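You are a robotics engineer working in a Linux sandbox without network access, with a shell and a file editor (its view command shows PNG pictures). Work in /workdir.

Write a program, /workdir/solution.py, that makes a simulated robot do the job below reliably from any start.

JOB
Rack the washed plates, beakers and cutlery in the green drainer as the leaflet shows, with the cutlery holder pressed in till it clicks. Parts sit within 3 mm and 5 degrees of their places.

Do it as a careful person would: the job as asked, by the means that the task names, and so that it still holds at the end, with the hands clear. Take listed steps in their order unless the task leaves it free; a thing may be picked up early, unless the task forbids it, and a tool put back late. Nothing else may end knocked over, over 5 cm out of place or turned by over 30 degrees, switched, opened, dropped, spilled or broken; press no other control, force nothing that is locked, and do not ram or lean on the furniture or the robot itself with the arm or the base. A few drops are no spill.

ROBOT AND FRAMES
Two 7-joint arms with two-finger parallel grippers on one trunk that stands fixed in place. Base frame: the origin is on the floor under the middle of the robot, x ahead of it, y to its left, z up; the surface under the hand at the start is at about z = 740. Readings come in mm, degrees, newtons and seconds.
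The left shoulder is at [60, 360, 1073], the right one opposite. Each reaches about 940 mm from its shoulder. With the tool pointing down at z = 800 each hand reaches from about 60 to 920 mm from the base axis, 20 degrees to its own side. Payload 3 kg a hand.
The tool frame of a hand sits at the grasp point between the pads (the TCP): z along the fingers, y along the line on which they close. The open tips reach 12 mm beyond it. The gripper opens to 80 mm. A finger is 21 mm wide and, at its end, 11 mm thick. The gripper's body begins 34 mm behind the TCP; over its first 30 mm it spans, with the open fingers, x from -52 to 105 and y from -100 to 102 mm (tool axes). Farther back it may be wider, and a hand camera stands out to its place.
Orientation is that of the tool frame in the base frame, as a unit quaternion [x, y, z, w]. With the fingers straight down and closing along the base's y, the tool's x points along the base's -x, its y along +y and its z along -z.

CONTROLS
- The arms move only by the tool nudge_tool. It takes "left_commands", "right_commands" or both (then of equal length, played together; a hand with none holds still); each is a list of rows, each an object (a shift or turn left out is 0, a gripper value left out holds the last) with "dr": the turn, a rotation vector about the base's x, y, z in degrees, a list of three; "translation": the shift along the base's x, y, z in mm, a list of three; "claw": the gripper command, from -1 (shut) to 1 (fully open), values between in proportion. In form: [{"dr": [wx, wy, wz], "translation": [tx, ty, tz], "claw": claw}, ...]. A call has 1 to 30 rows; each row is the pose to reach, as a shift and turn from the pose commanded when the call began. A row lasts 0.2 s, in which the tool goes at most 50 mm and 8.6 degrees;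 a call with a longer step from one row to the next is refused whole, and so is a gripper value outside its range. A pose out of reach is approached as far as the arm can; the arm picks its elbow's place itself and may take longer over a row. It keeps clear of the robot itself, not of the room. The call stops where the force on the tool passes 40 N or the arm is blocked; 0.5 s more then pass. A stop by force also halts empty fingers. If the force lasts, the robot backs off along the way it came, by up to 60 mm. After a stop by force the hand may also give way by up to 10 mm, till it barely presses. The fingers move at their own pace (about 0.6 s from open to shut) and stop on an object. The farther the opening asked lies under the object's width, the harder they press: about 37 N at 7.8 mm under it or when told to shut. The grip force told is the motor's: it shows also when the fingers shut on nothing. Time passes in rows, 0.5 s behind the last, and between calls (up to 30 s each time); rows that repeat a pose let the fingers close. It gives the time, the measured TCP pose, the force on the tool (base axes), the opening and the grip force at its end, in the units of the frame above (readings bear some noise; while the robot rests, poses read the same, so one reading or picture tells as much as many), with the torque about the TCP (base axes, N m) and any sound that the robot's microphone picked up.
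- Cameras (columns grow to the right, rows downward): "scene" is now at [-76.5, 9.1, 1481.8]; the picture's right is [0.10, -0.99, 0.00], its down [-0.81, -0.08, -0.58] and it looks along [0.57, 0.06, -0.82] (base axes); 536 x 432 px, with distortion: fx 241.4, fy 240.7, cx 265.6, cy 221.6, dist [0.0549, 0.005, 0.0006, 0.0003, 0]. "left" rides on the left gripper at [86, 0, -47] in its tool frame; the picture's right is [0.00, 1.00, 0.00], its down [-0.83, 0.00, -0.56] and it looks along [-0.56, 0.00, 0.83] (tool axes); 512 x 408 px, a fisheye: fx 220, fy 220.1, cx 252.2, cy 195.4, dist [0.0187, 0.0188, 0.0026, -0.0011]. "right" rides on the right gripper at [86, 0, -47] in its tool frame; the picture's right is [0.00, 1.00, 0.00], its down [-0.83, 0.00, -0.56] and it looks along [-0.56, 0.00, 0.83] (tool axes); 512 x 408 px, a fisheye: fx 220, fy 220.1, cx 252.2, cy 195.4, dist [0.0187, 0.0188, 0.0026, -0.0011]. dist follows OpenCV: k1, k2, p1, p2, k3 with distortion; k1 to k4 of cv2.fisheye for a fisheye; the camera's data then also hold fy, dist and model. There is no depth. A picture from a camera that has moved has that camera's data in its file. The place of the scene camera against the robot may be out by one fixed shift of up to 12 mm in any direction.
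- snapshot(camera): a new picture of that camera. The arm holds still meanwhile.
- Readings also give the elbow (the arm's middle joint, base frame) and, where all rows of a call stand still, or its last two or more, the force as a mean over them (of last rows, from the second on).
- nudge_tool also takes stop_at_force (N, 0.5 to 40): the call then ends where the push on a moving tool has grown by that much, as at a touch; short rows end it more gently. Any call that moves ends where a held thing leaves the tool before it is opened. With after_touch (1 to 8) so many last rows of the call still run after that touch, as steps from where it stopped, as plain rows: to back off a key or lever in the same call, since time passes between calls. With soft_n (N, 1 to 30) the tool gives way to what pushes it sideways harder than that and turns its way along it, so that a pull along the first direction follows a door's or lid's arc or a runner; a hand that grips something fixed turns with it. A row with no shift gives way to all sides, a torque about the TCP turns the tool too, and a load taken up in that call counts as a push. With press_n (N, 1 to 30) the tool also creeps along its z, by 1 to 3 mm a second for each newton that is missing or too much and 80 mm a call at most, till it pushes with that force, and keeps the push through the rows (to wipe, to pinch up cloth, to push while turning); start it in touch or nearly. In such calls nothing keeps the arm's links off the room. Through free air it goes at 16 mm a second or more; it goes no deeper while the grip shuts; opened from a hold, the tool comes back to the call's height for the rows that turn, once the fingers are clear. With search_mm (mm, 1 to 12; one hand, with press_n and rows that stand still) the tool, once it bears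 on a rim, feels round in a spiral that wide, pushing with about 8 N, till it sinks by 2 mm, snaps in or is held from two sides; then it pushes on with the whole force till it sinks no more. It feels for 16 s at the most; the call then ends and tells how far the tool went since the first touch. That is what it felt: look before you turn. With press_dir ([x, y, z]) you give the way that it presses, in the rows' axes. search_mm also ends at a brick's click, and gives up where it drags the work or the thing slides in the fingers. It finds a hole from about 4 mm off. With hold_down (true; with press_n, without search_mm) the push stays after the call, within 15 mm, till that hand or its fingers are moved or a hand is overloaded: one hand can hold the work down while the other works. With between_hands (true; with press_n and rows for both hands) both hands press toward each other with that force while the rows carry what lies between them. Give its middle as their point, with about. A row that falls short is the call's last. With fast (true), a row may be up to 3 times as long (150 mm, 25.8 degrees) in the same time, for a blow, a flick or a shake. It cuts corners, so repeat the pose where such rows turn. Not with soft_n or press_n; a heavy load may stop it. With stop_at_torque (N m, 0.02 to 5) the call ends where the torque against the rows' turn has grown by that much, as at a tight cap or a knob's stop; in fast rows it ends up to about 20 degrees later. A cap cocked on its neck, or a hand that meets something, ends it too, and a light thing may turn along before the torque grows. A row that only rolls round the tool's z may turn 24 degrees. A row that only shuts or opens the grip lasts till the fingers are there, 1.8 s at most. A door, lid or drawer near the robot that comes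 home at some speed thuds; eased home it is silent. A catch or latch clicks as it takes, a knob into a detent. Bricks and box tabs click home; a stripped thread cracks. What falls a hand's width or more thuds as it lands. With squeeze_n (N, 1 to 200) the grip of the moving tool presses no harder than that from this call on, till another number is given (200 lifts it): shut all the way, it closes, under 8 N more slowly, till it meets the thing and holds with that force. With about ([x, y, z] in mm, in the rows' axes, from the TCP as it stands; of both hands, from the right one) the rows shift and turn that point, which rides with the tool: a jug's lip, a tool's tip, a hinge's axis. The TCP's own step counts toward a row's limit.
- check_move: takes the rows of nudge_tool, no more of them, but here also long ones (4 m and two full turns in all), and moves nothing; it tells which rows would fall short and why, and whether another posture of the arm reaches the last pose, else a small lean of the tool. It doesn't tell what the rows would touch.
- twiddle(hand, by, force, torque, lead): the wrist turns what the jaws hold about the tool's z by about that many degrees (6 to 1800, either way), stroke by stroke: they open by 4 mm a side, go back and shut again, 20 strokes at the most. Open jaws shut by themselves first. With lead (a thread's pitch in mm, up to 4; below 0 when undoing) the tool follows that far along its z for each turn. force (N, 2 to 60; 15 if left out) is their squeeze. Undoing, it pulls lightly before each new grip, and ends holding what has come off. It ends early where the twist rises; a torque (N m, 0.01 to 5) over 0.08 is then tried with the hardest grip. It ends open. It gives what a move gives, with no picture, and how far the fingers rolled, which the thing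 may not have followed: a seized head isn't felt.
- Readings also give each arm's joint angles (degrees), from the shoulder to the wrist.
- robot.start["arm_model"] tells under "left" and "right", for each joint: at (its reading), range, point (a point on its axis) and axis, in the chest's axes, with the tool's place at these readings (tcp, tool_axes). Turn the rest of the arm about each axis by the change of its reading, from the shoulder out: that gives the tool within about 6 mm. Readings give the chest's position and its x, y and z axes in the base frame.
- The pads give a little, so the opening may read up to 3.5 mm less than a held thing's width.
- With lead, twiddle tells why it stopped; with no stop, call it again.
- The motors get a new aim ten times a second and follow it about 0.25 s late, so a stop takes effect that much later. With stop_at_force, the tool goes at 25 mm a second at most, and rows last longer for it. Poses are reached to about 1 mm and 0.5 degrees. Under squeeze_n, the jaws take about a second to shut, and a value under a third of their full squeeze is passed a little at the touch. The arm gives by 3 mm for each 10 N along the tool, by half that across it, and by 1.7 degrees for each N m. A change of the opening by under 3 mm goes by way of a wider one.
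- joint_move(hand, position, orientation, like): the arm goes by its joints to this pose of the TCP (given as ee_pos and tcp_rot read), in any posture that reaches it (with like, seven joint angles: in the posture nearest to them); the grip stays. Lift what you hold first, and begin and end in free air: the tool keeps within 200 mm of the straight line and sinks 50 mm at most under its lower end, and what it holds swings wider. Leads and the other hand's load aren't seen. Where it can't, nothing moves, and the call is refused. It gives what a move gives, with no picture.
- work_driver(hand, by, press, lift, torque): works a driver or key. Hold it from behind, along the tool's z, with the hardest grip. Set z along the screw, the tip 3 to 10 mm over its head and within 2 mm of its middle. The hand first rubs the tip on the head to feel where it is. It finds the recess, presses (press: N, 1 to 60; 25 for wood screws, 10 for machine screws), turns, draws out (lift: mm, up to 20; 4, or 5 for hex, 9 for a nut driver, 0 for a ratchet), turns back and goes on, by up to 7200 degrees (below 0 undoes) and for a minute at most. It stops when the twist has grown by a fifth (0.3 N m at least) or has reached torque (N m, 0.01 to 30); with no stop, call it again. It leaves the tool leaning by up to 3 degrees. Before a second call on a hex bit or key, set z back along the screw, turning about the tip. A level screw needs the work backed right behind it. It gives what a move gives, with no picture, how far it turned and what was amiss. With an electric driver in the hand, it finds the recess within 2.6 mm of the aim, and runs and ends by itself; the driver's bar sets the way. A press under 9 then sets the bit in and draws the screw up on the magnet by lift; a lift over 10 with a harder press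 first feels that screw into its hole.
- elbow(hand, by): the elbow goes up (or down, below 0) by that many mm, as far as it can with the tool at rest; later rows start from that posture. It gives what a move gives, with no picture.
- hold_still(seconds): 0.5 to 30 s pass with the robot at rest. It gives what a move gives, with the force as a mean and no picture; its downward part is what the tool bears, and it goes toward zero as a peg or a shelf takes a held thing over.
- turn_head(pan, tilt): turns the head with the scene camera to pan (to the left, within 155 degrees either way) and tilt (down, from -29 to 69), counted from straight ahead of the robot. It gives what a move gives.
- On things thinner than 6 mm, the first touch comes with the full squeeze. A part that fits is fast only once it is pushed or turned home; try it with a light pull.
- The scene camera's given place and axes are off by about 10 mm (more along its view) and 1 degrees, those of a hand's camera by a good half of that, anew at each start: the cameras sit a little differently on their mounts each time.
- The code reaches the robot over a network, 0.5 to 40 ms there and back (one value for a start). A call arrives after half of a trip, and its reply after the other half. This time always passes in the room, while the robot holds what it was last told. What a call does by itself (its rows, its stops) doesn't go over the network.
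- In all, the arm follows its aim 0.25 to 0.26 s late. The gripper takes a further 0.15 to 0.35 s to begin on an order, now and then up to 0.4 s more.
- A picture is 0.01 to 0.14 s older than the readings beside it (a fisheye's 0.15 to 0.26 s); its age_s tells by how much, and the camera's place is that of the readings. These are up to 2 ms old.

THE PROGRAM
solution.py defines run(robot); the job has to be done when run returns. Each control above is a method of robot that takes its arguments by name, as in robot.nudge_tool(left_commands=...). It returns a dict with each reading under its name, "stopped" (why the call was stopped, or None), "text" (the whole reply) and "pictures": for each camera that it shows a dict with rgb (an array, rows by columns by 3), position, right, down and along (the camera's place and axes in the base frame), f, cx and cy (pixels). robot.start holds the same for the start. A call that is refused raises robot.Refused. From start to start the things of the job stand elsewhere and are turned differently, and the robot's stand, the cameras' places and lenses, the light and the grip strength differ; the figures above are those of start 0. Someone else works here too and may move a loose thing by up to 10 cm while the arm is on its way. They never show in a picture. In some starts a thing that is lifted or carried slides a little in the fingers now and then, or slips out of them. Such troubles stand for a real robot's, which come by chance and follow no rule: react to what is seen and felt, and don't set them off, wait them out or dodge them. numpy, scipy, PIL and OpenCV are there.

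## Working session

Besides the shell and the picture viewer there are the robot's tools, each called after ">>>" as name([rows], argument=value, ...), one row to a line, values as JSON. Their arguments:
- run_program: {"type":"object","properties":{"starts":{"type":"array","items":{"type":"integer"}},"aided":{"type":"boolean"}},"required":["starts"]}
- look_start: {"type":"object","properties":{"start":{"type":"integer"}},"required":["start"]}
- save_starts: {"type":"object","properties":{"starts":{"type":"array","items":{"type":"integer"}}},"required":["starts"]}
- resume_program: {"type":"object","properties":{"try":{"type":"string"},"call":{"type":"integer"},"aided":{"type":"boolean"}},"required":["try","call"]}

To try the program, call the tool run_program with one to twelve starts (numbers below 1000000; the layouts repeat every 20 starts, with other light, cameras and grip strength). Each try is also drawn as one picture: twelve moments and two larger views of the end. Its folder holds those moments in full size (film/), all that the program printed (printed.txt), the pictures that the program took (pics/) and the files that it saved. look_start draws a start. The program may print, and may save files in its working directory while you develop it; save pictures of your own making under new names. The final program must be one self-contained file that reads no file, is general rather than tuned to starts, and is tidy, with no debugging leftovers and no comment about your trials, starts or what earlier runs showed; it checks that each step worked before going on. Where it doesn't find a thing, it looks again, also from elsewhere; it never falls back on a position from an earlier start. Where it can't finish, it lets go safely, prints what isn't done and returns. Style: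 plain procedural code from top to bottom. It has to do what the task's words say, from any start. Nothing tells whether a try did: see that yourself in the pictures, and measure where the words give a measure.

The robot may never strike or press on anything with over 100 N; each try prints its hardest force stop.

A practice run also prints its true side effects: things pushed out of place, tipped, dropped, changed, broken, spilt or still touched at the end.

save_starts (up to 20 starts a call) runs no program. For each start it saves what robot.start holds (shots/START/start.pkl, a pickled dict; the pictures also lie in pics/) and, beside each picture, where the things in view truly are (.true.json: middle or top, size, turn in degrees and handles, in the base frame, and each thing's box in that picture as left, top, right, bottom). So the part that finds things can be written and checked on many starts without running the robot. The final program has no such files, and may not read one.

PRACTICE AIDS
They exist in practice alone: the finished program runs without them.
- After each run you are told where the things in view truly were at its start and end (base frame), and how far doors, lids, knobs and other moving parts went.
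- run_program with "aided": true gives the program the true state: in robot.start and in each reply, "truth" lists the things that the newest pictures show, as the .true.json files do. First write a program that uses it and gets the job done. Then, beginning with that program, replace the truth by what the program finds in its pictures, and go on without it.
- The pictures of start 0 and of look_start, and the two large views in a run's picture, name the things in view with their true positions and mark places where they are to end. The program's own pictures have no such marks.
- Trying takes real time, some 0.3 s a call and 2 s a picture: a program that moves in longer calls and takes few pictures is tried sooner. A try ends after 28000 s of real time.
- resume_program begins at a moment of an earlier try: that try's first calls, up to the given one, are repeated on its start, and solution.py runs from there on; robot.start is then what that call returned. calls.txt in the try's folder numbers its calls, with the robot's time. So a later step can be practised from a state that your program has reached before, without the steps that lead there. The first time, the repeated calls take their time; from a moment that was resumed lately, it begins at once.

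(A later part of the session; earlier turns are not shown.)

```bash
cd /workdir; cat src/d_camera.py src/e_drainer.py src/f_parts.py
```

```text
# ---------------------------------------------------------------- cameras

# Hue (lowest, highest) and least saturation, with the board taken as grey.
COLOURS = {"orange": (5, 36, 0.4), "yellow": (38, 62, 0.4), "lime": (54, 95, 0.3),
           "green": (125, 163, 0.4), "teal": (165, 187, 0.33), "blue": (190, 222, 0.42),
           "purple": (252, 300, 0.3), "pink": (315, 368, 0.1)}


def snap(camera):
    """A new picture, with the tool's pose and the opening for a hand's camera."""
    view = dict(call("snapshot", camera=camera)["pictures"][camera], camera=camera)
    if camera in SIDE:
        view.update(tool=tool_pose(camera), opening=float(reading(camera, "grip_width")))
    return view


def camera_pose(view):
    if view["camera"] in SIDE:
        return view["tool"] @ STATE["mounts"][view["camera"]]
    return frame(view["position"], np.array(view["along"]), view["right"])


def lens(view, slope):
    """How much the lens stretches at that angle (fisheye) or tangent off its axis."""
    k, s = view["dist"], slope ** 2
    if view["model"] == "fisheye":
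        return 1 + s * (k[0] + s * (k[1] + s * (k[2] + s * k[3])))
    return 1 + s * (k[0] + s * k[1])


def project(view, points, camera=None):
    q = apply(inv(camera_pose(view) if camera is None else camera), points)
    off = np.hypot(q[..., 0], q[..., 1]) + 1e-9
    slope = np.arctan2(off, q[..., 2])
    if view["model"] != "fisheye":
        slope = np.tan(np.minimum(slope, 1.5))
    scale = slope * lens(view, slope) / off
    return q[..., :2] * scale[..., None] * [view["f"], view["fy"]] + [view["cx"], view["cy"]]


def rays(view, pixels):
    q = (np.asarray(pixels, float) - [view["cx"], view["cy"]]) / [view["f"], view["fy"]]
    slope = off = np.linalg.norm(q, axis=-1, keepdims=True) + 1e-9
    for _ in range(8):
        slope = off / lens(view, slope)
    if view["model"] != "fisheye":
        slope = np.arctan(slope)
    local = np.concatenate([q / off * np.sin(slope), np.cos(slope)], axis=-1)
    return local @ camera_pose(view)[:3, :3].T


def on_level(view, pixels, height):
    """Where the rays through the pixels meet a level plane."""
    eye, d = camera_pose(view)[:3, 3], rays(view, pixels)
    return eye + d * (height - eye[2]) / np.minimum(d[..., 2:], -1e-3)


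def sample(image, pixels):
    if image.ndim == 3:
        return np.stack([sample(image[..., i], pixels) for i in range(3)], axis=-1)
    return map_coordinates(image, [pixels[..., 1], pixels[..., 0]], order=1, output=float)


def cover(view, shapes):
    """The pixels that the convex shapes cover."""
    mask = np.zeros(view["rgb"].shape[:2], np.uint8)
    for points in shapes:
        pixels = np.clip(project(view, points), -2000, 2000).astype(np.int32)
        cv2.fillConvexPoly(mask, cv2.convexHull(pixels), 1)
    return cv2.dilate(mask, np.ones((5, 5), np.uint8)) > 0


def in_sight(view, pixels):
    """Which pixels show the scene, and not the lens's rim or the camera's own hand."""
    free = np.all((pixels > 3) & (pixels < np.array(view["rgb"].shape[1::-1]) - 4), axis=-1)
    if view["camera"] in SIDE:
        free &= np.linalg.norm(pixels - [view["cx"], view["cy"]], axis=-1) < 240
        eye, d = camera_pose(view)[:3, 3], rays(view, pixels)
        for box, half in hand_boxes(view["opening"])[:7]:
            into = inv(view["tool"] @ box)
            walls = np.array([-1, 1])[:, None, None] * np.add(half, 2.5) - apply(into, eye)
            hits = walls / (d @ into[:3, :3].T + 1e-12)
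            free &= hits.min(0).max(-1) > hits.max(0).min(-1)
    return free


def hsv(view):
    if "hsv" not in view:
        balanced = view["rgb"] * STATE["gains"].get(view["camera"], np.ones(3)) / 255
        smooth = cv2.GaussianBlur(balanced.astype(np.float32), (0, 0), 0.7)
        view["hsv"] = cv2.cvtColor(smooth, cv2.COLOR_RGB2HSV)
    return view["hsv"]


def colour_mask(view, colour):
    hue, saturation, value = hsv(view).transpose(2, 0, 1)
    low, high, least = COLOURS[colour]
    mask = ((hue - low) % 360 < high - low) & (saturation > least) & (value > 0.035)
    return cv2.morphologyEx(mask.astype(np.uint8), cv2.MORPH_OPEN, np.ones((3, 3), np.uint8)) > 0


def balance_white(view):
    """Sets the camera's colour gains so that the board round the drainer is grey."""
    board = sheet([-165, -400, 0], [165, -400, 0], [-165, 500, 0])
    board = board[np.any(np.abs(board[:, :2]) > [145, 200], axis=1)]
    pixels = project(view, apply(STATE["drainer"], board))
    pixels = pixels[in_sight(view, pixels)].astype(int)
    colours = view["rgb"][pixels[:, 1], pixels[:, 0]].astype(float)
    colours = colours[(colours.max(1) < 245) & (colours.min(1) > 0.7 * colours.max(1))]
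    if len(colours) > 20:
        grey = np.median(colours / colours.mean(1, keepdims=True), axis=0)
        STATE["gains"][view["camera"]] = grey.mean() / grey
        view.pop("hsv", None)


def top_view(view, image, middle, size, scale):
    """The image laid out on the level plane through middle; rows run along x, columns along y."""
    steps = (np.arange(int(size / scale)) + 0.5) * scale - size / 2
    points = middle + steps[:, None, None] * X + steps[None, :, None] * Y
    return sample(image, project(view, points)), points


def viewpoint(hand, target, heading, dip, distance):
    """The tool pose whose camera looks at the target, toward a heading and dip below level."""
    T = turn(Z, heading) @ turn(Y, dip - 55.8) @ DOWN
    return shift(target - apply(T @ STATE["mounts"][hand], distance * Z)) @ T


def look(hand, target, heading, dip=65, distance=230):
    """A picture of the target from the nearest viewpoint that is free and in reach."""
    points = obstacles()
    changes = sorted(((a, b, c) for a in range(-180, 180, 20) for b in (0, -15, 15, -30)
                      for c in (0, 50, 100)), key=lambda v: abs(v[0]) + 2 * abs(v[1]) + v[2])
    for a, b, c in changes:
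        T = viewpoint(hand, target, heading + a, dip + b, distance + c)
        if comfort(hand, T) > 15 and is_free(hand, T, 80, points, 25):
            travel(hand, T)
            return snap(hand)
    raise RuntimeError(f"the {hand} camera cannot be brought to the place")


def find_edges(view, image, pixels, across, reach, strength):
    """Searches from each pixel along its normal for the strongest edge within reach.

    strength turns the image's profiles into scores. Gives the pixels found and their scores,
    which are zero where there is no edge in sight.
    """
    offsets = np.arange(-reach - 3, reach + 3.1, 0.25)
    probes = pixels[:, None] + across[:, None] * offsets[:, None]
    along = across[:, None, ::-1] * [1, -1]
    scores = strength(sum(sample(image, probes + k * along) for k in (-1, 0, 1)) / 3)[:, 12:-12]
    best = np.clip(scores.argmax(1), 1, scores.shape[1] - 2)
    a, b, c = (scores[np.arange(len(pixels)), best + k] for k in (-1, 0, 1))
    peak = offsets[best + 12] + np.clip((a - c) / (a - 2 * b + c - 1e-9), -1, 1) / 8
    found = pixels + across * peak[:, None]
    return found, b * (b >= np.maximum(a, c)) * in_sight(view, found)


def project_edges(view, points, tangents):
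    """The pixels of points on model edges, and the edges' normals in the picture."""
    pixels = project(view, points)
    return pixels, unit(project(view, points + tangents) - pixels)[..., ::-1] * [-1, 1]


def step_down(profiles):
    return -4 * gaussian_filter1d(profiles, 3, axis=1, order=1)


def ridge(profiles):
    return -16 * gaussian_filter1d(profiles, 6, axis=1, order=2)


def colour_step(profiles):
    """The change from the colour at each profile's start toward that at its end."""
    way = unit(profiles[:, -12:-4].mean(1) - profiles[:, 4:12].mean(1))
    return -step_down((profiles * way[:, None]).sum(2))


def match_maps(image, grid, points, weights, yaws, doubled=False):
    """For each yaw, how well a pattern of weighted points fits at each place of a top view.

    With doubled, image and weights are complex and stand for edges, by twice their angle.
    """
    scale, spectrum, maps = grid[1, 0, 0] - grid[0, 0, 0], fft2(image), []
    for yaw in yaws:
        pattern = np.zeros(image.shape, complex)
        cells = np.round(apply(turn(Z, yaw), points)[:, :2] / scale).astype(int)
        np.add.at(pattern, tuple(cells.T), weights * np.exp(2j * np.radians(yaw) * doubled))
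        maps.append(ifft2(spectrum * fft2(pattern).conj()).real)
    return np.array(maps)

# ---------------------------------------------------------------- drainer and leaflet

def spot_drainer(view, middle):
    """The drainer's rough pose from the green patch of its size, or None."""
    height = STATE["drainer"][2, 3]
    green, points = top_view(view, colour_mask(view, "green"), np.r_[middle, height + 36], 1000, 4)
    green = cv2.morphologyEx(np.uint8(green > 0.5), cv2.MORPH_CLOSE, np.ones((4, 4), np.uint8))
    green = cv2.morphologyEx(green, cv2.MORPH_OPEN, np.ones((9, 9), np.uint8))
    for contour in cv2.findContours(green, cv2.RETR_EXTERNAL, cv2.CHAIN_APPROX_NONE)[0]:
        outline = points[contour[:, 0, 1], contour[:, 0, 0], :2].astype(np.float32)
        centre, sides, yaw = cv2.minAreaRect(outline)
        if abs(min(sides) - 245) < 45 and abs(max(sides) - 335) < 45:
            yaw = (yaw + 90 * (sides[0] > sides[1]) + 90) % 180 - 90
            return shift(centre, height) @ turn(Z, yaw)
    return None


def drainer_edges(view, reach):
    """Pairs points on the drainer's rim and ridges with the pixels that show them.

    Gives points in the drainer's frame, pixels, normals in the picture and which are on the rim.
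    With a wide reach only the outline of the filled green patch is used.
    """
    D, rgb = STATE["drainer"], view["rgb"].astype(float)
    eye = apply(inv(D), camera_pose(view)[:3, 3])
    corners = np.array([(1, -1, 1), (1, 1, 1), (-1, 1, 1), (-1, -1, 1)]) * [118.3, 163.3, 36.3]
    sides = list(zip(corners, np.roll(corners, -1, axis=0)))
    rim = np.vstack([np.linspace(a, b, 26)[1:-1] for a, b in sides])
    along = np.repeat([unit(b - a) for a, b in sides], 24, axis=0)
    facing = (unit(rim - eye) * np.cross(along, Z)).sum(1) > 0.15
    rim, along = rim[facing], along[facing]
    rim = rim + 0.9 * unit(np.cross(rim - eye, along))
    if reach > 5:
        green = cv2.morphologyEx(np.uint8(colour_mask(view, "green")), cv2.MORPH_CLOSE,
                                 np.ones((7, 7), np.uint8))
        patches = cv2.findContours(green, cv2.RETR_EXTERNAL, cv2.CHAIN_APPROX_NONE)[0]
        filled = cv2.drawContours(0 * green, sorted(patches, key=cv2.contourArea)[-1:], -1, 100, -1)
        searches = [(rim, along, filled, step_down, 5)]
    else:
        ridges = [(y, 87.3) for y in DIVIDERS] + [(SOCKET_ROW + y, 29) for y in (-19.6, 18.8)]
        tops = np.vstack([line([-50, y, z], [50, y, z], 10) for y, z in ridges])
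        tops = tops[np.abs(unit(tops - eye)[:, 1]) < 0.6]
        searches = [(rim, along, rgb[..., 1] - rgb[..., 0], step_down, 5),
                    (tops, X + 0 * tops, rgb[..., 1], ridge, 2)]
    found = []
    for points, tangents, image, strength, least in searches:
        pixels, normals = project_edges(view, apply(D, points), tangents @ D[:3, :3].T)
        pixels, scores = find_edges(view, image, pixels, normals, reach, strength)
        keep = scores > least
        found.append((points[keep], pixels[keep], normals[keep],
                      np.full(keep.sum(), strength is step_down)))
    return [np.concatenate(column) for column in zip(*found)]


def calibrate(views):
    """Fits the drainer's pose and the hand cameras' mounts to the drainer's edges.

    Tells whether most of the edges in every view then lie where they should.
    """
    start, x = STATE["drainer"], np.zeros(18)
    spread = np.r_[30, 30, 0.5, 10, np.tile([10, 10, 10, 1, 1, 1, 0.3], 2)]

    def adopt(x):
        own = dict(zip(SIDE, x[4:].reshape(2, 7)))
        STATE["mounts"] = {hand: moved(CAMERA_MOUNT, v[:6]) for hand, v in own.items()}
        STATE["drainer"] = moved(start, np.r_[x[:3], 0, 0, x[3]])
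        return [((project(view, apply(STATE["drainer"], points)) - pixels) * normals).sum(1)
                + on_rim * own[view["camera"]][6]
                for view, (points, pixels, normals, on_rim) in zip(views, pairs)]

    for reach, scale in ((40, 4), (20, 2), (8, 1), (3, 0.5), (3, 0.4), (3, 0.4)):
        pairs = [drainer_edges(view, reach) for view in views]
        x = least_squares(lambda x: np.concatenate(adopt(x) + [scale * x / spread]), x,
                          loss="cauchy", f_scale=scale, x_scale=spread, max_nfev=15).x
        errors = adopt(x)
    return all((np.abs(e) < 0.7).sum() > max(30, 0.6 * len(e)) for e in errors)


def spot_leaflet(views):
    """The leaflet's pose, from where its white foot meets the bluish table, and a score to 1."""
    D, table = STATE["drainer"], 0
    for view in views:
        red, _, blue = (view["rgb"] * STATE["gains"].get(view["camera"], 1)).transpose(2, 0, 1)
        tint = np.clip((blue - red) / (blue + red + 20) / 0.07, 0, 1)
        seen, grid = top_view(view, tint, apply(D, [250, 50, -BOARD_THICKNESS]), 900, 2.5)
        table = np.maximum(table, seen)
    table *= np.abs(apply(inv(D), grid)[..., 0] - 270) < 110
    strips = [(-2, -208, 208, 1), (9, -208, 208, -1), (9, -240, -214, 0.3), (9, 214, 240, 0.3)]
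    points = [line([x, a, 0], [x, b, 0], 2.5) for x, a, b, _ in strips]
    weights = np.concatenate([np.full(len(p), s[3] / len(p)) for p, s in zip(points, strips)])
    scores = match_maps(table, grid, np.vstack(points), weights, range(-15, 16))
    yaw, row, column = np.unravel_index(scores.argmax(), scores.shape)
    return shift(grid[row, column]) @ turn(Z, yaw - 15), scores.max() / 1.6


def find_drainer():
    """Finds the drainer, and calibrates both hand cameras on it."""
    for hand in SIDE:
        park(hand)
    scene = snap("scene")
    rough = spot_drainer(scene, [500, 0])
    places = [[480, y, 780] for y in (0, -200, 200)]
    if rough is not None:
        places.insert(0, rough[:3, 3] + 30 * Z)
    for place in places:
        first = look("right", np.array(place), 0, 85, 290)
        D = spot_drainer(first, place[:2])
        if D is None:
            continue
        STATE["drainer"], views = D, [first]
        STATE["things"]["drainer"] = ("drainer", D)
        for hand in ("right", "left"):
            for heading, dip in ((60, 80), (0, 62), (-100, 62)):
                views.append(look(hand, D[:3, 3] + 25 * Z, heading * SIDE[hand], dip, 270))
        if calibrate(views):
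            STATE["things"]["drainer"] = ("drainer", STATE["drainer"])
            for view in (scene, views[0], views[4]):
                balance_white(view)
            return scene, views
        STATE["mounts"] = {hand: CAMERA_MOUNT for hand in SIDE}
    raise RuntimeError("the drainer was not found")


def find_leaflet(views):
    """Notes the leaflet as a thing to keep clear of."""
    T, score = spot_leaflet(views)
    for y in (0, 200):
        if score < 0.5:
            views = views + [look("left", apply(STATE["drainer"], [230, y, 0]), 0, 55, 380)]
            T, score = spot_leaflet(views)
    STATE["things"]["leaflet"] = ("leaflet", T)

# ---------------------------------------------------------------- seeing coloured parts

def twins(name):
    """The poses of the other known parts that look like this one."""
    return [T for other, (_, T) in STATE["things"].items()
            if other != name and PARTS.get(other, ())[:2] == PARTS[name][:2]]


def patches(view, name):
    """The contours of the patches that have the part's colour, its known twin left out."""
    kind, colour, _ = PARTS[name]
    mask = cv2.morphologyEx(np.uint8(colour_mask(view, colour)), cv2.MORPH_CLOSE,
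                            np.ones((3, 3), np.uint8))
    mask[cover(view, [apply(T, piece) for T in twins(name) for piece in HULLS[kind]])] = 0
    contours = cv2.findContours(mask, cv2.RETR_EXTERNAL, cv2.CHAIN_APPROX_NONE)[0]
    return [contour[:, 0] for contour in contours if len(contour) > 16]


def sightings(view, name):
    """Places on the table where a patch of the part's colour is big enough; biggest first."""
    found = []
    for contour in patches(view, name):
        flat = on_level(view, contour, STATE["drainer"][2, 3] + 25)
        moments = cv2.moments(flat[:, :2].astype(np.float32))
        if 1000 < moments["m00"] < 50000:
            place = np.r_[moments["m10"], moments["m01"], 0] / moments["m00"] + flat[0, 2] * Z
            local = apply(inv(STATE["drainer"]), place)
            if -300 < local[0] < 450 and -680 < local[1] < 750:
                found.append((moments["m00"], place))
    return [place for _, place in sorted(found, key=lambda item: -item[0])]


def outline(view, name, middle, slack):
    """The eye, and rays and outward normals along the edge of the part's colour near a place."""
    eye = camera_pose(view)[:3, 3]
    radius = np.linalg.norm(SHAPES[PARTS[name][0]], axis=1).max() + slack
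    points, normals = [np.zeros((0, 2))], [np.zeros((0, 2))]
    close = [c for c in patches(view, name)
             if np.linalg.norm(np.cross(rays(view, c), middle - eye), axis=1).min() < radius]
    for contour in close:
        if cv2.contourArea(contour) > 0.12 * max(map(cv2.contourArea, close)):
            along = gaussian_filter1d(contour.astype(float), 2.5, axis=0, order=1, mode="wrap")
            points.append(contour)
            normals.append(unit(along)[:, ::-1] * [-1, 1])
    points, normals = np.vstack(points), np.vstack(normals)
    keep = np.flatnonzero(np.linalg.norm(np.cross(rays(view, points), middle - eye), axis=1) < radius)
    keep = keep[::len(keep) // 200 + 1]
    pixels, scores = find_edges(view, view["rgb"], points[keep] + 0.5 * normals[keep],
                                normals[keep], 2, colour_step)
    for other, (kind, T) in STATE["things"].items():
        if other != name and other in PARTS and kind not in CUTLERY and len(pixels):
            scores *= np.abs(silhouette_gaps(kind, T, eye, rays(view, pixels))[0] - 1) > 3
    pixels, normals = pixels[scores > 2], normals[keep][scores > 2]
    d = rays(view, pixels)
    edge = np.cross(d, rays(view, pixels + normals[:, ::-1] * [1, -1]))
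    outward = unit(edge * np.sign((edge * (rays(view, pixels + normals) - d)).sum(1))[:, None])
    return eye, d, outward


def silhouette_gaps(kind, T, eye, d):
    """How far each ray passes outside the part, with the normal and the point it passes."""
    sight = frame(eye, T[:3, 3] - eye, [0.36, 0.48, 0.8])
    seen = d @ sight[:3, :3]
    seen = seen[:, :2] / np.maximum(seen[:, 2:], 0.05)
    options = []
    for piece in HULLS[kind]:
        points = apply(inv(sight) @ T, piece)
        flat = points[:, :2] / np.maximum(points[:, 2:], 5)
        ends = cv2.convexHull(flat.astype(np.float32), returnPoints=False)[:, 0]
        ends = np.column_stack([ends, np.roll(ends, -1)])
        start, run = flat[ends[:, 0]], flat[ends[:, 1]] - flat[ends[:, 0]]
        out = unit(run)[:, ::-1] * [1, -1]
        k = (seen @ out.T - (start * out).sum(1)).argmax(1)
        share = np.clip(((seen - start[k]) * run[k]).sum(1) / ((run[k] ** 2).sum(1) + 1e-12), 0, 1)
        contact = points[ends[k, 0]] + (points[ends[k, 1]] - points[ends[k, 0]]) * share[:, None]
        normal = unit(np.column_stack([out[k], -(start[k] * out[k]).sum(1)])) @ sight[:3, :3].T
        gap = (normal * d).sum(1) * np.linalg.norm(contact, axis=1)
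        options.append(np.column_stack([gap, normal, apply(sight, contact)]))
    options = np.array(options)
    best = options[options[..., 0].argmin(0), np.arange(len(d))]
    return best[:, 0], best[:, 1:4], best[:, 4:]


def improve(T, gaps, normals, points, weights, stiffness, anchor):
    """The pose after the small move that best closes gaps along the normals at points of it.

    A spring of that stiffness draws it toward the anchor.
    """
    J = np.column_stack([normals, np.cross(points - T[:3, 3], normals) * np.pi / 180])
    return moved(T, np.linalg.solve(J.T @ (J * weights[:, None]) + stiffness * np.eye(6),
                                    J.T @ (gaps * weights) + stiffness * difference(T, anchor)))


def sinkage(kind, T):
    """How far the part's lowest point lies under the board or table, and that point."""
    points = apply(T, SHAPES[kind])
    depths = ground(points) - points[:, 2]
    return depths.max(), points[depths.argmax()]


def fit_shape(kind, T, outlines, resting, scales=(12, 8, 5, 3, 2, 1, 1, 0.7, 0.7)):
    """Moves the part till its silhouettes lie on the outlines.

    Gives its pose and the share that fits of the outline that fits worst.
    """
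    if min(len(d) for _, d, _ in outlines) < 15:
        return T, 0
    start, outward = T, np.vstack([normals for _, _, normals in outlines])
    for scale in scales:
        terms = [silhouette_gaps(kind, T, eye, d) for eye, d, _ in outlines]
        gaps, normals, points = map(np.concatenate, zip(*terms))
        weights = ((normals * outward).sum(1) > 0.6) / (1 + (gaps / scale) ** 2) ** 1.5
        if resting:
            depth, lowest = sinkage(kind, T)
            gaps, normals, points = np.r_[gaps, depth], np.r_[normals, [Z]], np.r_[points, [lowest]]
            weights = np.r_[weights, 8 / (1 + (depth / (3 * scale)) ** 2)]
        T = improve(T, gaps, normals, points, weights, *((0.05, T) if resting else (0.2, start)))
    return T, min(np.mean(np.exp(-0.5 * (silhouette_gaps(kind, T, eye, d)[0] / 1.2) ** 2))
                  for eye, d, _ in outlines)


def guesses(kind, place):
    """The ways in which a part may rest at a place."""
    tilts = {"plate": {0: 360, 180: 360, 35: 90, 80: 60}, "holder": {0: 30, 90: 30},
             "beaker": {0: 360, 180: 360, 50: 60, 94: 45}}[kind]
    poses = [shift(place) @ turn(Z, yaw) @ turn(X, tilt) for tilt, spacing in tilts.items()
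             for yaw in range(0, 180 if (kind, tilt) == ("holder", 0) else 360, spacing)]
    return [shift(0, 0, sinkage(kind, T)[0]) @ T for T in poses]


def unlikeliness(kind, T):
    """A handicap for poses that hover, sink in or stand higher than they need to."""
    height = T[2, 3] - ground(T[:3, 3])
    return np.clip(abs(sinkage(kind, T)[0]) - 3, 0, 20) / 100 + min(height, 30) / 300


def fit_part(name, view, place):
    """The best pose of a coloured part near a place, and how well the view bears it out."""
    kind, _, own_place = PARTS[name]
    eye, d, outward = outline(view, name, place, 25)
    fits = [fit_shape(kind, T, [(eye, d[::3], outward[::3])], True)
            for T in guesses(kind, place) + [STATE["drainer"] @ own_place]]
    T = min(fits, key=lambda fit: unlikeliness(kind, fit[0]) - fit[1])[0]
    return fit_shape(kind, T, [outline(view, name, T[:3, 3], 8)], True)
```

```bash
cd /workdir; cat src/g_cutlery.py src/h_find.py src/i_plan.py
```

```text
# ---------------------------------------------------------------- seeing cutlery

# How readily a piece shifts and turns: on the board, between the pads and in a cup.
SLIDING = [3, 3, 0.2, 0.1, 0.1, 2]
SWINGING = [1.5, 0.5, 0.7, 0.3, 2, 0.3]
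LEANING = [1, 1, 0.2, 2, 2, 5]


def log_colours(view):
    if "log" not in view:
        view["log"] = np.log(view["rgb"] + 20.0)
    return view["log"]


def any_step(profiles):
    return np.sqrt((step_down(profiles) ** 2).mean(2))


def edge_field(image):
    """Sharp edges as complex numbers, up to 1 in size, at twice the angle of their normals."""
    slopes = [np.gradient(cv2.GaussianBlur(image, (0, 0), blur), axis=(0, 1)) for blur in (0.7, 3)]
    fine, soft = [((down + 1j * right) ** 2).mean(2) for down, right in slopes]
    sharp = np.maximum(np.abs(fine) ** 0.5 - np.abs(soft) ** 0.5, 0)
    return fine / (np.abs(fine) + 1e-12) * sharp / (sharp + 0.006)


def visible(view):
    """The mask of the pixels that show the scene."""
    if "visible" not in view:
        rows, columns = view["rgb"].shape[:2]
        grid = np.stack(np.meshgrid(np.arange(1, columns, 3), np.arange(1, rows, 3)), axis=-1)
        coarse = np.uint8(in_sight(view, grid.reshape(-1, 2)).reshape(grid.shape[:2]))
        view["visible"] = cv2.resize(cv2.erode(coarse, None), (columns, rows))
    return view["visible"]


def outline_scores(view, kind, poses):
    """For each pose, how well the handle and, above all, the whole rim lie along edges."""
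    if "edges" not in view:
        view["edges"] = edge_field(log_colours(view)) * visible(view)
    fits = []
    for points in OUTLINES[kind]:
        pixels = project(view, points @ poses[:, :3, :3].transpose(0, 2, 1) + poses[:, None, :3, 3])
        across = unit(np.gradient(pixels, axis=1)) @ [1, -1j]
        edges = sample(view["edges"].real, pixels) + 1j * sample(view["edges"].imag, pixels)
        fits.append((edges * across.conj() ** 2).real)
    rim = np.sort(fits[1].reshape(len(poses), 8, -1).mean(2))[:, :5].mean(1)
    return np.cbrt(np.maximum(fits[0].mean(1), 0.02) * np.maximum(rim, 0.02) ** 2)


def cutlery_edges(kind, T, eye):
    """Points on the handle's sides and round the bowl's silhouette, and the direction there."""
    bowl = apply(T, PIECES[kind][1])
    sight = inv(frame(eye, bowl.mean(0) - eye, [0.36, 0.48, 0.8]))
    flat = apply(sight, bowl)[:, :2] / apply(sight, bowl)[:, 2:]
    ends = cv2.convexHull(flat.astype(np.float32), returnPoints=False)[:, 0]
    ends = np.r_[ends, ends[0]]
    run = np.r_[0, np.cumsum(np.linalg.norm(np.diff(flat[ends], axis=0), axis=1))]
    rim = np.column_stack([np.interp(np.linspace(0, run[-1], 48), run, c) for c in bowl[ends].T])
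    handle = apply(T, OUTLINES[kind][0])
    shown = [cv2.pointPolygonTest(flat[ends].astype(np.float32), p[:2] / p[2], False) < 0
             for p in apply(sight, handle)]
    return (np.vstack([handle[shown], rim]),
            unit(np.vstack([np.gradient(handle, axis=0)[shown], np.gradient(rim, axis=0)])))


def fit_cutlery(kind, T, views, pivot, play, reaches=(6, 4, 3, 2, 2)):
    """Moves a piece till its silhouette lies on edges; gives its pose and the worst view's share.

    play tells how readily it shifts along and turns about the axes of the pivot.
    """
    start, motion = inv(pivot) @ T, np.eye(4)
    for reach in reaches:
        terms, shares = [], []
        for view in views:
            eye = camera_pose(view)[:3, 3]
            points, along = cutlery_edges(kind, T, eye)
            pixels, across = project_edges(view, points, along / 10)
            found, steps = find_edges(view, log_colours(view), pixels, across, reach, any_step)
            normals = unit(np.cross(rays(view, found), along))
            weights = steps ** 2 / (steps ** 2 + 0.03 ** 2)
            weights /= 1 + (2 * np.linalg.norm(found - pixels, axis=1) / reach) ** 2
            terms.append(((normals * (eye - points)).sum(1), normals @ pivot[:3, :3],
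                          apply(inv(pivot), points), weights))
            shares.append(weights.sum() / max(in_sight(view, pixels).sum(), 30))
        motion = improve(motion, *map(np.concatenate, zip(*terms)), 1 / np.square(play), np.eye(4))
        T = pivot @ motion @ start
    return T, min(shares)


def lying_pose(kind, bowl, heading, turned_over=False):
    """A piece that lies with its bowl at a place, and its handle on whatever is under it."""
    length, bowl_length, _, depth = CUTLERY[kind]
    T = shift(bowl[:2], ground(bowl) + depth * (not turned_over)) @ turn(Z, heading)
    back = np.arange(length - bowl_length / 2, 45, -3)
    fall = np.min((T[2, 3] - 2 * (not turned_over) - ground(apply(T, -back[:, None] * X))) / back)
    return (T @ turn(Y, 90 - np.degrees(np.arctan(fall))) @ shift(0, 0, -back[0])
            @ turn(Z, -90 if turned_over else 90))


def bowl_of(kind, T):
    return apply(T, (CUTLERY[kind][0] - CUTLERY[kind][1] / 2) * Z)


def fit_lying(kind, T, views):
    """Fits a piece that lies on the board or table, hollow up or turned over."""
    bowl, fits = bowl_of(kind, T), []
    for turned_over in (False, True):
        level = bowl_of(kind, lying_pose(kind, bowl, 0, turned_over))[2]
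        place = on_level(views[0], project(views[0], bowl), level)
        for change in (0, -3, 3, -6, 6):
            pose = lying_pose(kind, place, bearing(T[:3, 2]) + change, turned_over)
            fits.append(fit_cutlery(kind, pose, views, shift(place), SLIDING))
    return max(fits, key=lambda fit: fit[1])


def fit_held(kind, T, view):
    """Fits a piece that may have slid or swung between the pads."""
    tool, fits = view["tool"], []
    for depth in (0, -4, 4):
        for swung in (0, -3, 3, -6, 6, -10, 10, -14, 14):
            start = tool @ shift(0, 0, depth) @ turn(Y, swung) @ inv(tool) @ T
            pose, share = fit_cutlery(kind, start, [view], tool, SWINGING, (12, 8, 5, 3))
            fits.append((pose, share - (abs(depth) + abs(swung)) / 250))
    return max(fits, key=lambda fit: fit[1])


def fit_standing(kind, T, views):
    """Fits a piece that stands in the cup of pose T, trying leans close to T's first."""
    foot, best = shift(T[:3, 3]), (T, 0)
    for way in (0, 20, -20, 45, -45, 75, -75, 110, -110, 145, -145, 180):
        for twist in (0, 25, -25):
            start = foot @ turn(Z, way) @ inv(foot) @ T @ turn(Z, twist - way / 2)
            fit = fit_cutlery(kind, start, views, foot, LEANING, (12, 8, 5, 3, 2))
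            best = max(best, fit, key=lambda fit: fit[1])
        if best[1] > 0.45:
            break
    return best


def spot_cutlery(view, middle):
    """The pieces that lie within some 200 mm of a place: score, kind and pose; best first."""
    _, saturation, value = hsv(view).transpose(2, 0, 1)
    steel = cv2.blur(np.float32((saturation < 0.17) & (value > 0.12)), (9, 9)) * visible(view)
    found = []
    for kind, (length, bowl_length, _, depth) in CUTLERY.items():
        level = np.r_[middle[:2], STATE["drainer"][2, 3] + depth]
        image, grid = top_view(view, log_colours(view), level, 432, 1.5)
        rim = (OUTLINES[kind][1] - (length - bowl_length / 2) * Z)[:, [2, 0, 1]]
        weights = -(unit(np.gradient(rim, axis=0)) @ [1, 1j, 0]) ** 2 / len(rim)
        scores = match_maps(edge_field(image), grid, rim, weights, range(0, 180, 15), True).max(0)
        scores *= top_view(view, steel, level, 432, 1.5)[0] > 0.7
        x, y, _ = apply(inv(STATE["drainer"]), grid).transpose(2, 0, 1)
        scores *= (x > -220) & ((np.abs(x) > 135) | (np.abs(y) > 180))
        peaks = (scores == maximum_filter(scores, 9)) & (scores > 0.3)
        for bowl in grid[peaks][np.argsort(-scores[peaks])[:5]]:
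            poses = np.array([lying_pose(kind, bowl, heading) for heading in np.arange(0, 360, 1.5)])
            T = poses[outline_scores(view, kind, poses).argmax()]
            T = fit_cutlery(kind, T, [view], shift(bowl), SLIDING)[0]
            found.append((outline_scores(view, kind, T[None])[0], kind, T))
    pieces = []
    for score, kind, T in sorted(found, key=lambda piece: -piece[0]):
        if all(np.linalg.norm((apply(other, SHAPES[k]) - bowl_of(kind, T))[:, :2], axis=1).min() > 12
               for _, k, other in pieces):
            pieces.append((score, kind, T))
    return pieces

# ---------------------------------------------------------------- finding a part

def middle_of(kind, T):
    return apply(T, CUTLERY[kind][0] / 2 * Z) if kind in CUTLERY else T[:3, 3]


def remember(name, T):
    STATE["things"][name] = (PARTS[name][0], T)
    STATE["last seen"][name] = middle_of(PARTS[name][0], T)


def refit(name, T, views, held=False):
    """Fits a part to the views, from a pose close by; gives its pose and the worst view's share."""
    kind = PARTS[name][0]
    if kind in CUTLERY and held:
        return fit_held(kind, T, views[0])
    if kind in CUTLERY:
        return (fit_standing if T[2, 2] > 0.7 else fit_lying)(kind, T, views)
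    seen, share = fit_shape(kind, T, [outline(view, name, T[:3, 3], 20) for view in views], not held)
    return seen if kind == "holder" else frame(seen[:3, 3], seen[:3, 2], T[:3, 0]), share


def recognise(name, view, near):
    """A coloured part's pose if the view shows it close to a place, else None."""
    for place in sorted(sightings(view, name), key=lambda p: np.linalg.norm(p - near))[:2]:
        if np.linalg.norm(place - near) < 220:
            T, share = fit_part(name, view, place)
            if share > 0.5 and abs(sinkage(PARTS[name][0], T)[0] + 40) < 50:
                return T
    return None


def note_cutlery(view, near):
    """Brings the poses of the cutlery that lies round a place up to date."""
    pieces = [piece[1:] for piece in spot_cutlery(view, near) if piece[0] > 0.33]
    for kind in CUTLERY:
        names = [name for name in PARTS if PARTS[name][0] == kind and name not in STATE["racked"]]
        poses = [T for k, T in pieces if k == kind][:len(names)]
        poses.sort(key=lambda T: np.linalg.norm(middle_of(kind, T) - near))
        for name in names:
            STATE["things"].pop(name, None)
        for name, T in zip(names, poses):
            remember(name, T)


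def note_neighbours(view, near, without=None):
    """Brings the poses of the loose coloured parts round a place up to date."""
    for name, (kind, colour, _) in PARTS.items():
        if not colour or name == without or name in STATE["racked"]:
            continue
        if name in STATE["things"]:
            old = STATE["things"][name][1]
            if np.linalg.norm(old[:2, 3] - near[:2]) > 330:
                continue
            T, share = refit(name, old, [view])
            if share > 0.5 and np.linalg.norm(T[:3, 3] - old[:3, 3]) < 8:
                continue
        T = recognise(name, view, near)
        if T is not None:
            remember(name, T)


def nearer_hand(place):
    return "left" if apply(inv(STATE["drainer"]), place)[1] > 10 else "right"


def places_to_look(name):
    """Where the part was seen last, where the head sees it, and then all over the table."""
    if name in STATE["last seen"]:
        yield STATE["last seen"][name]
    if PARTS[name][1]:
        for hand in SIDE:
            park(hand)
        yield from sightings(snap("scene"), name)[:2]
    sweep = [(-60, -290), (0, -60), (110, -290), (0, -470), (210, -430), (220, -130), (0, 130),
             (0, 330), (0, 520), (200, 420)]
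    for x, y in sweep[::-1] if PARTS[name][0] == "plate" else sweep:
        yield apply(STATE["drainer"], [x, y, 20])


def find(name):
    """Looks at the part from close by and notes it and its neighbours. Gives the view."""
    kind = PARTS[name][0]
    STATE["things"].pop(name, None)
    for place in places_to_look(name):
        hand = nearer_hand(place)
        for _ in range(3):
            heading = bearing(place - shoulder(hand)) + (0, 50, -50)[STATE["failures"][name] % 3]
            view = look(hand, place, heading, *((85, 210) if kind in CUTLERY else (75, 230)))
            if kind in CUTLERY:
                note_cutlery(view, place)
            elif (T := recognise(name, view, place)) is not None:
                remember(name, T)
            if name not in STATE["things"]:
                break
            if np.linalg.norm((STATE["last seen"][name] - place)[:2]) < 90:
                note_neighbours(view, STATE["last seen"][name], name)
                return view
            place = STATE["last seen"][name]
            del STATE["things"][name]
    raise RuntimeError("it was not found")

# ---------------------------------------------------------------- choosing a grasp and a place

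# A plate that is pinched by its wall hangs in the tool frame like this.
HANGING_PLATE = frame([0, -15, 60.5], np.array([0, -0.934, -0.358]), X)


def grasp(cost, tool, opening, width, release, squeeze=200, hanging=None):
    """A way to hold a part: the tool in the part's frame, and the part in the tool's afterward."""
    return {"cost": cost, "tool": tool, "opening": opening, "width": width, "release": release,
            "squeeze": squeeze, "pivots": hanging is not None,
            "pose": inv(tool) if hanging is None else hanging}


def plate_grasps(T):
    """A flat plate is pinched across its wall and swings upright; a steep one as it stands."""
    for spin in range(0, 360, 15):
        for flip, cost in ((np.eye(4), 0), (HALF_TURN, 15)):
            if T[2, 2] > 0.6:
                for lean, radius, height, width in ((10, 60.5, 5.3, 27), (0, 59, 3.5, 30)):
                    tool = turn(Z, spin) @ shift(0, radius, height) @ turn(X, -lean) @ DOWN @ flip
                    yield grasp(cost + 25 * (lean == 0), tool, 44, width, 20, 200, flip @ HANGING_PLATE)
            elif T[2, 2] > -0.8:
                yield grasp(cost, turn(Z, spin) @ inv(HANGING_PLATE) @ flip, 17, 5, 17)


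def beaker_grasps(T):
    """Over the closed end; or else across the side, the tool at an angle to the axis."""
    for spin in range(0, 360, 15):
        for height in (27, 33):
            yield grasp(2 * (height - 27), turn(Z, spin) @ shift(0, 0, height) @ DOWN, 70, 47, 54)
        for slant in (30, 45, 60, 75, 90, 110, 130, 150):
            for height in (24, 12, 0, -14, -28):
                for side in (1, -1):
                    tool = turn(Z, spin) @ shift(0, 0, height) @ turn(Y, side * slant) @ DOWN
                    yield grasp(40 + abs(slant - 55) / 3 + abs(height - 14) / 2, tool, 74,
                                52 - height / 7, 68)


def holder_grasps(T):
    """Round the middle cup; a holder on its side is taken with a finger in each end cup."""
    for spin in (0, 180):
        for flip in (np.eye(4), HALF_TURN):
            if T[2, 2] > 0.7:
                yield grasp(0, turn(Z, spin) @ shift(0, 0, 29) @ DOWN @ flip, 56, 31, 42)
            for slant in (41, 45, 50):
                tool = turn(Z, spin + 90) @ shift(0, 0, 30) @ turn(Y, slant) @ DOWN
                yield grasp(slant, tool @ shift(10.5, 0, -12) @ flip, 76, 65, 76)


def cutlery_grasps(kind, T):
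    """At the neck, leaning toward the bowl, to stand it up; or square to it, to shift it."""
    length, bowl = CUTLERY[kind][:2]
    up = np.sign(T[2, 1]) * Y
    for slant, cost in ((28, 0), (24, 8), (32, 10), (20, 16), (0, 40)):
        toward = -np.cos(np.radians(slant)) * up - np.sin(np.radians(slant)) * Z
        for along in (length - bowl - 11, 60)[:1 + (slant == 0)]:
            for side in (Z, -Z)[:1 + (slant == 0)]:
                tool = frame(along * Z - Y, toward, side)
                gap = height_over_ground(T @ tool, hand_boxes(20)[:2])
                for opening in (20, 13):
                    yield grasp(cost + 5 * (along == 60) + 20 - opening,
                                shift(max(1.5 - gap, 0) * up) @ tool, opening, 7, 18, 15)


def grasps_of(kind, T):
    if kind in CUTLERY:
        return cutlery_grasps(kind, T)
    return {"plate": plate_grasps, "beaker": beaker_grasps, "holder": holder_grasps}[kind](T)


def backed(tool, distance):
    return tool @ shift(0, 0, -distance)


def hover_pose(hand, tool):
    return keep_out(hand, backed(tool, 60))


def can_take(hand, way, name, T, margin):
    tool, points = T @ way["tool"], obstacles(name)
    own = apply(T, SHAPES[PARTS[name][0]])
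    return (all(is_free(hand, pose, way["opening"], points, margin)
                for pose in (tool, keep_out(hand, backed(tool, 30)), hover_pose(hand, tool)))
            and clearance(tool, hand_boxes(way["opening"])[6:], own) > 3)


def rack_places(name, hold):
    """The part's place in the drainer, in each turn that the leaflet leaves free, best first."""
    kind, _, place = PARTS[name]
    place = STATE["drainer"] @ place
    if kind in CUTLERY:
        return [shift(0, 0, drop) @ place for drop in range(0, 12, 3)]
    if kind == "holder" and hold["pose"][2, 2] > -0.9:
        return []
    poses = [place @ turn(Z, spin) for spin in range(0, 360, 180 if kind == "holder" else 5)]
    if kind == "holder":
        return poses
    askew = [abs((T @ inv(hold["pose"]))[1, 0 if kind == "plate" else 1]) for T in poses]
    if kind == "plate":
        return [min((T for T in poses if (T @ inv(hold["pose"]))[2, 2] < 0),
                    key=lambda T: abs((T @ inv(hold["pose"]))[2, 0]))]
    return [poses[i] for i in np.argsort(askew)[:18]]


def free_spots(name, near, radius):
    """Level places on the board or table with nothing within the radius, nearest first."""
    D, points = STATE["drainer"], obstacles(name)[::2, :2]
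    spots = apply(D, sheet([-130, -500, 0], [270, -500, 0], [-130, 520, 0], 25))
    spots[:, 2] = ground(spots)
    spots = spots[np.argsort(np.linalg.norm(spots[:, :2] - near[:2], axis=1))]
    return [spot for spot in spots[:260] if np.ptp(ground(spot + ring(radius, 0, 12))) < 1
            and np.linalg.norm(points - spot[:2], axis=1).min() > radius + 12]


def resting(kind, T, spot):
    """The pose T moved so that the part stands on the ground at the spot."""
    T = shift(spot - middle_of(kind, T)) @ T
    return shift(0, 0, sinkage(kind, T)[0]) @ T


def upright_places(name, hold, near):
    """Where a beaker or the holder can be stood up for a better grasp."""
    kind = PARTS[name][0]
    if kind not in ("beaker", "holder"):
        return
    lowest = apply(inv(hold["pose"]), box_points(hand_boxes(80)))[:, 2].min()
    if lowest > SHAPES[kind][:, 2].min() - BOARD_THICKNESS + 3:
        for spot in free_spots(name, near, 36 if kind == "beaker" else 66)[:40]:
            poses = [resting(kind, turn(Z, yaw), spot) for yaw in range(0, 360, 30)]
            yield from sorted(poses, key=lambda T: -max(
                comfort(hand, T @ inv(hold["pose"])) for hand in SIDE))[:6]


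def lying_places(name, hold, near):
    """Where a part can be laid down, turned the way from which it is best taken again."""
    kind, D = PARTS[name][0], STATE["drainer"]
    if kind in CUTLERY:
        others = np.vstack([apply(pose, SHAPES[k]) for other, (k, pose) in STATE["things"].items()
                            if other not in (name, "drainer")])
        for x, y in [(x, y) for y in (-345, 270) for x in (-15, 15, -45, 45, 75, 105, 135)]:
            T = lying_pose(kind, apply(D, [x, y, 0]), bearing(-D[:3, 1]), hold["pose"][2, 1] > 0)
            if clearance(T, [(shift(0, 0, 95), (26, 30, 100))], others) > 6:
                yield T
    elif kind == "beaker":
        tool = inv(hold["pose"])
        T = inv(frame(np.zeros(3), -tool[:3, 2] * [1, 1, 0], Z))
        for spot in free_spots(name, near, 52)[:40]:
            toward = bearing(shoulder(nearer_hand(spot)) - spot)
            for yaw in (0, 30, -30, 60, -60):
                yield resting(kind, turn(Z, toward + yaw) @ turn(Y, 4) @ T, spot)


def can_place(hand, name, hold, place):
    tool, points = place @ inv(hold["pose"]), obstacles(name)
    return (is_free(hand, tool, hold["release"], points, 1.5)
            and all(is_free(hand, keep_out(hand, pose), hold["release"], points, 1.5)
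                    for pose in (backed(tool, 30), shift(0, 0, 70) @ backed(tool, 30),
                                 shift(0, 0, 70) @ tool)))


def ways_to_take(name, T, tiers=(True, False)):
    """The hands and grasps that can take the part at that pose; the plain and roomy ones first."""
    kind = PARTS[name][0]
    ways = [way for way in grasps_of(kind, T)
            if (T @ way["tool"])[2, 2] < (-0.2 if kind in CUTLERY else -0.55)
            and abs((T @ way["tool"])[2, 1]) < 0.5]
    yaws = {hand: to_key(hand, tool_pose(hand))[5] for hand in SIDE}
    for plain in tiers:
        options = []
        for hand, way in product(SIDE, ways):
            tool = T @ way["tool"]
            if (way["cost"] < 40) == plain and (ease := comfort(hand, tool)) > 0:
                options.append((way["cost"] + max(60 - ease, 0) / 2
                                + abs(to_key(hand, tool)[5] - yaws[hand]) / 15
                                + 60 * abs(tool[2, 1]) * (kind == "beaker")
                                + 30 * (hand != nearer_hand(T[:3, 3])), hand, way))
        options.sort(key=lambda option: option[0])
        for margin in (8, 2.5):
            yield from islice((option[1:] for option in options
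                               if can_take(*option[1:], name, T, margin)), 40)


def can_be_racked(name, T):
    return any(can_place(hand, name, way, place) for hand, way in ways_to_take(name, T, [True])
               for place in rack_places(name, way))


def choose_place(hand, name, hold, stage):
    """A place to which that hand can bring the part, or None.

    Stage 0 is its place in the drainer; 1 is one from which it can be racked; 2 is any better one.
    """
    kind, near = PARTS[name][0], STATE["last seen"][name]
    if stage == 0:
        places = rack_places(name, hold)
    elif stage == 1:
        places = (lying_places if kind in CUTLERY else upright_places)(name, hold, near)
    else:
        places = lying_places(name, hold, near) if kind == "beaker" else []
    places = (place for place in places if can_place(hand, name, hold, place))
    return next((place for place in islice(places, 30)
                 if stage != 1 or can_be_racked(name, place)), None)


def choose_grasp(name):
    """The hand and grasp that bring the part to its place, or else a step nearer to it."""
    kind, T = STATE["things"][name]
    if kind in ("plate", "beaker") and abs(T[2, 2]) < 0.9:
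        T = frame(T[:3, 3], T[:3, 2], Z)
        remember(name, T)
    for stage, ways in enumerate(tee(ways_to_take(name, T), 3)):
        for hand, way in ways:
            if choose_place(hand, name, way, stage) is not None:
                return hand, way
    raise RuntimeError("there is no way to take it")
```

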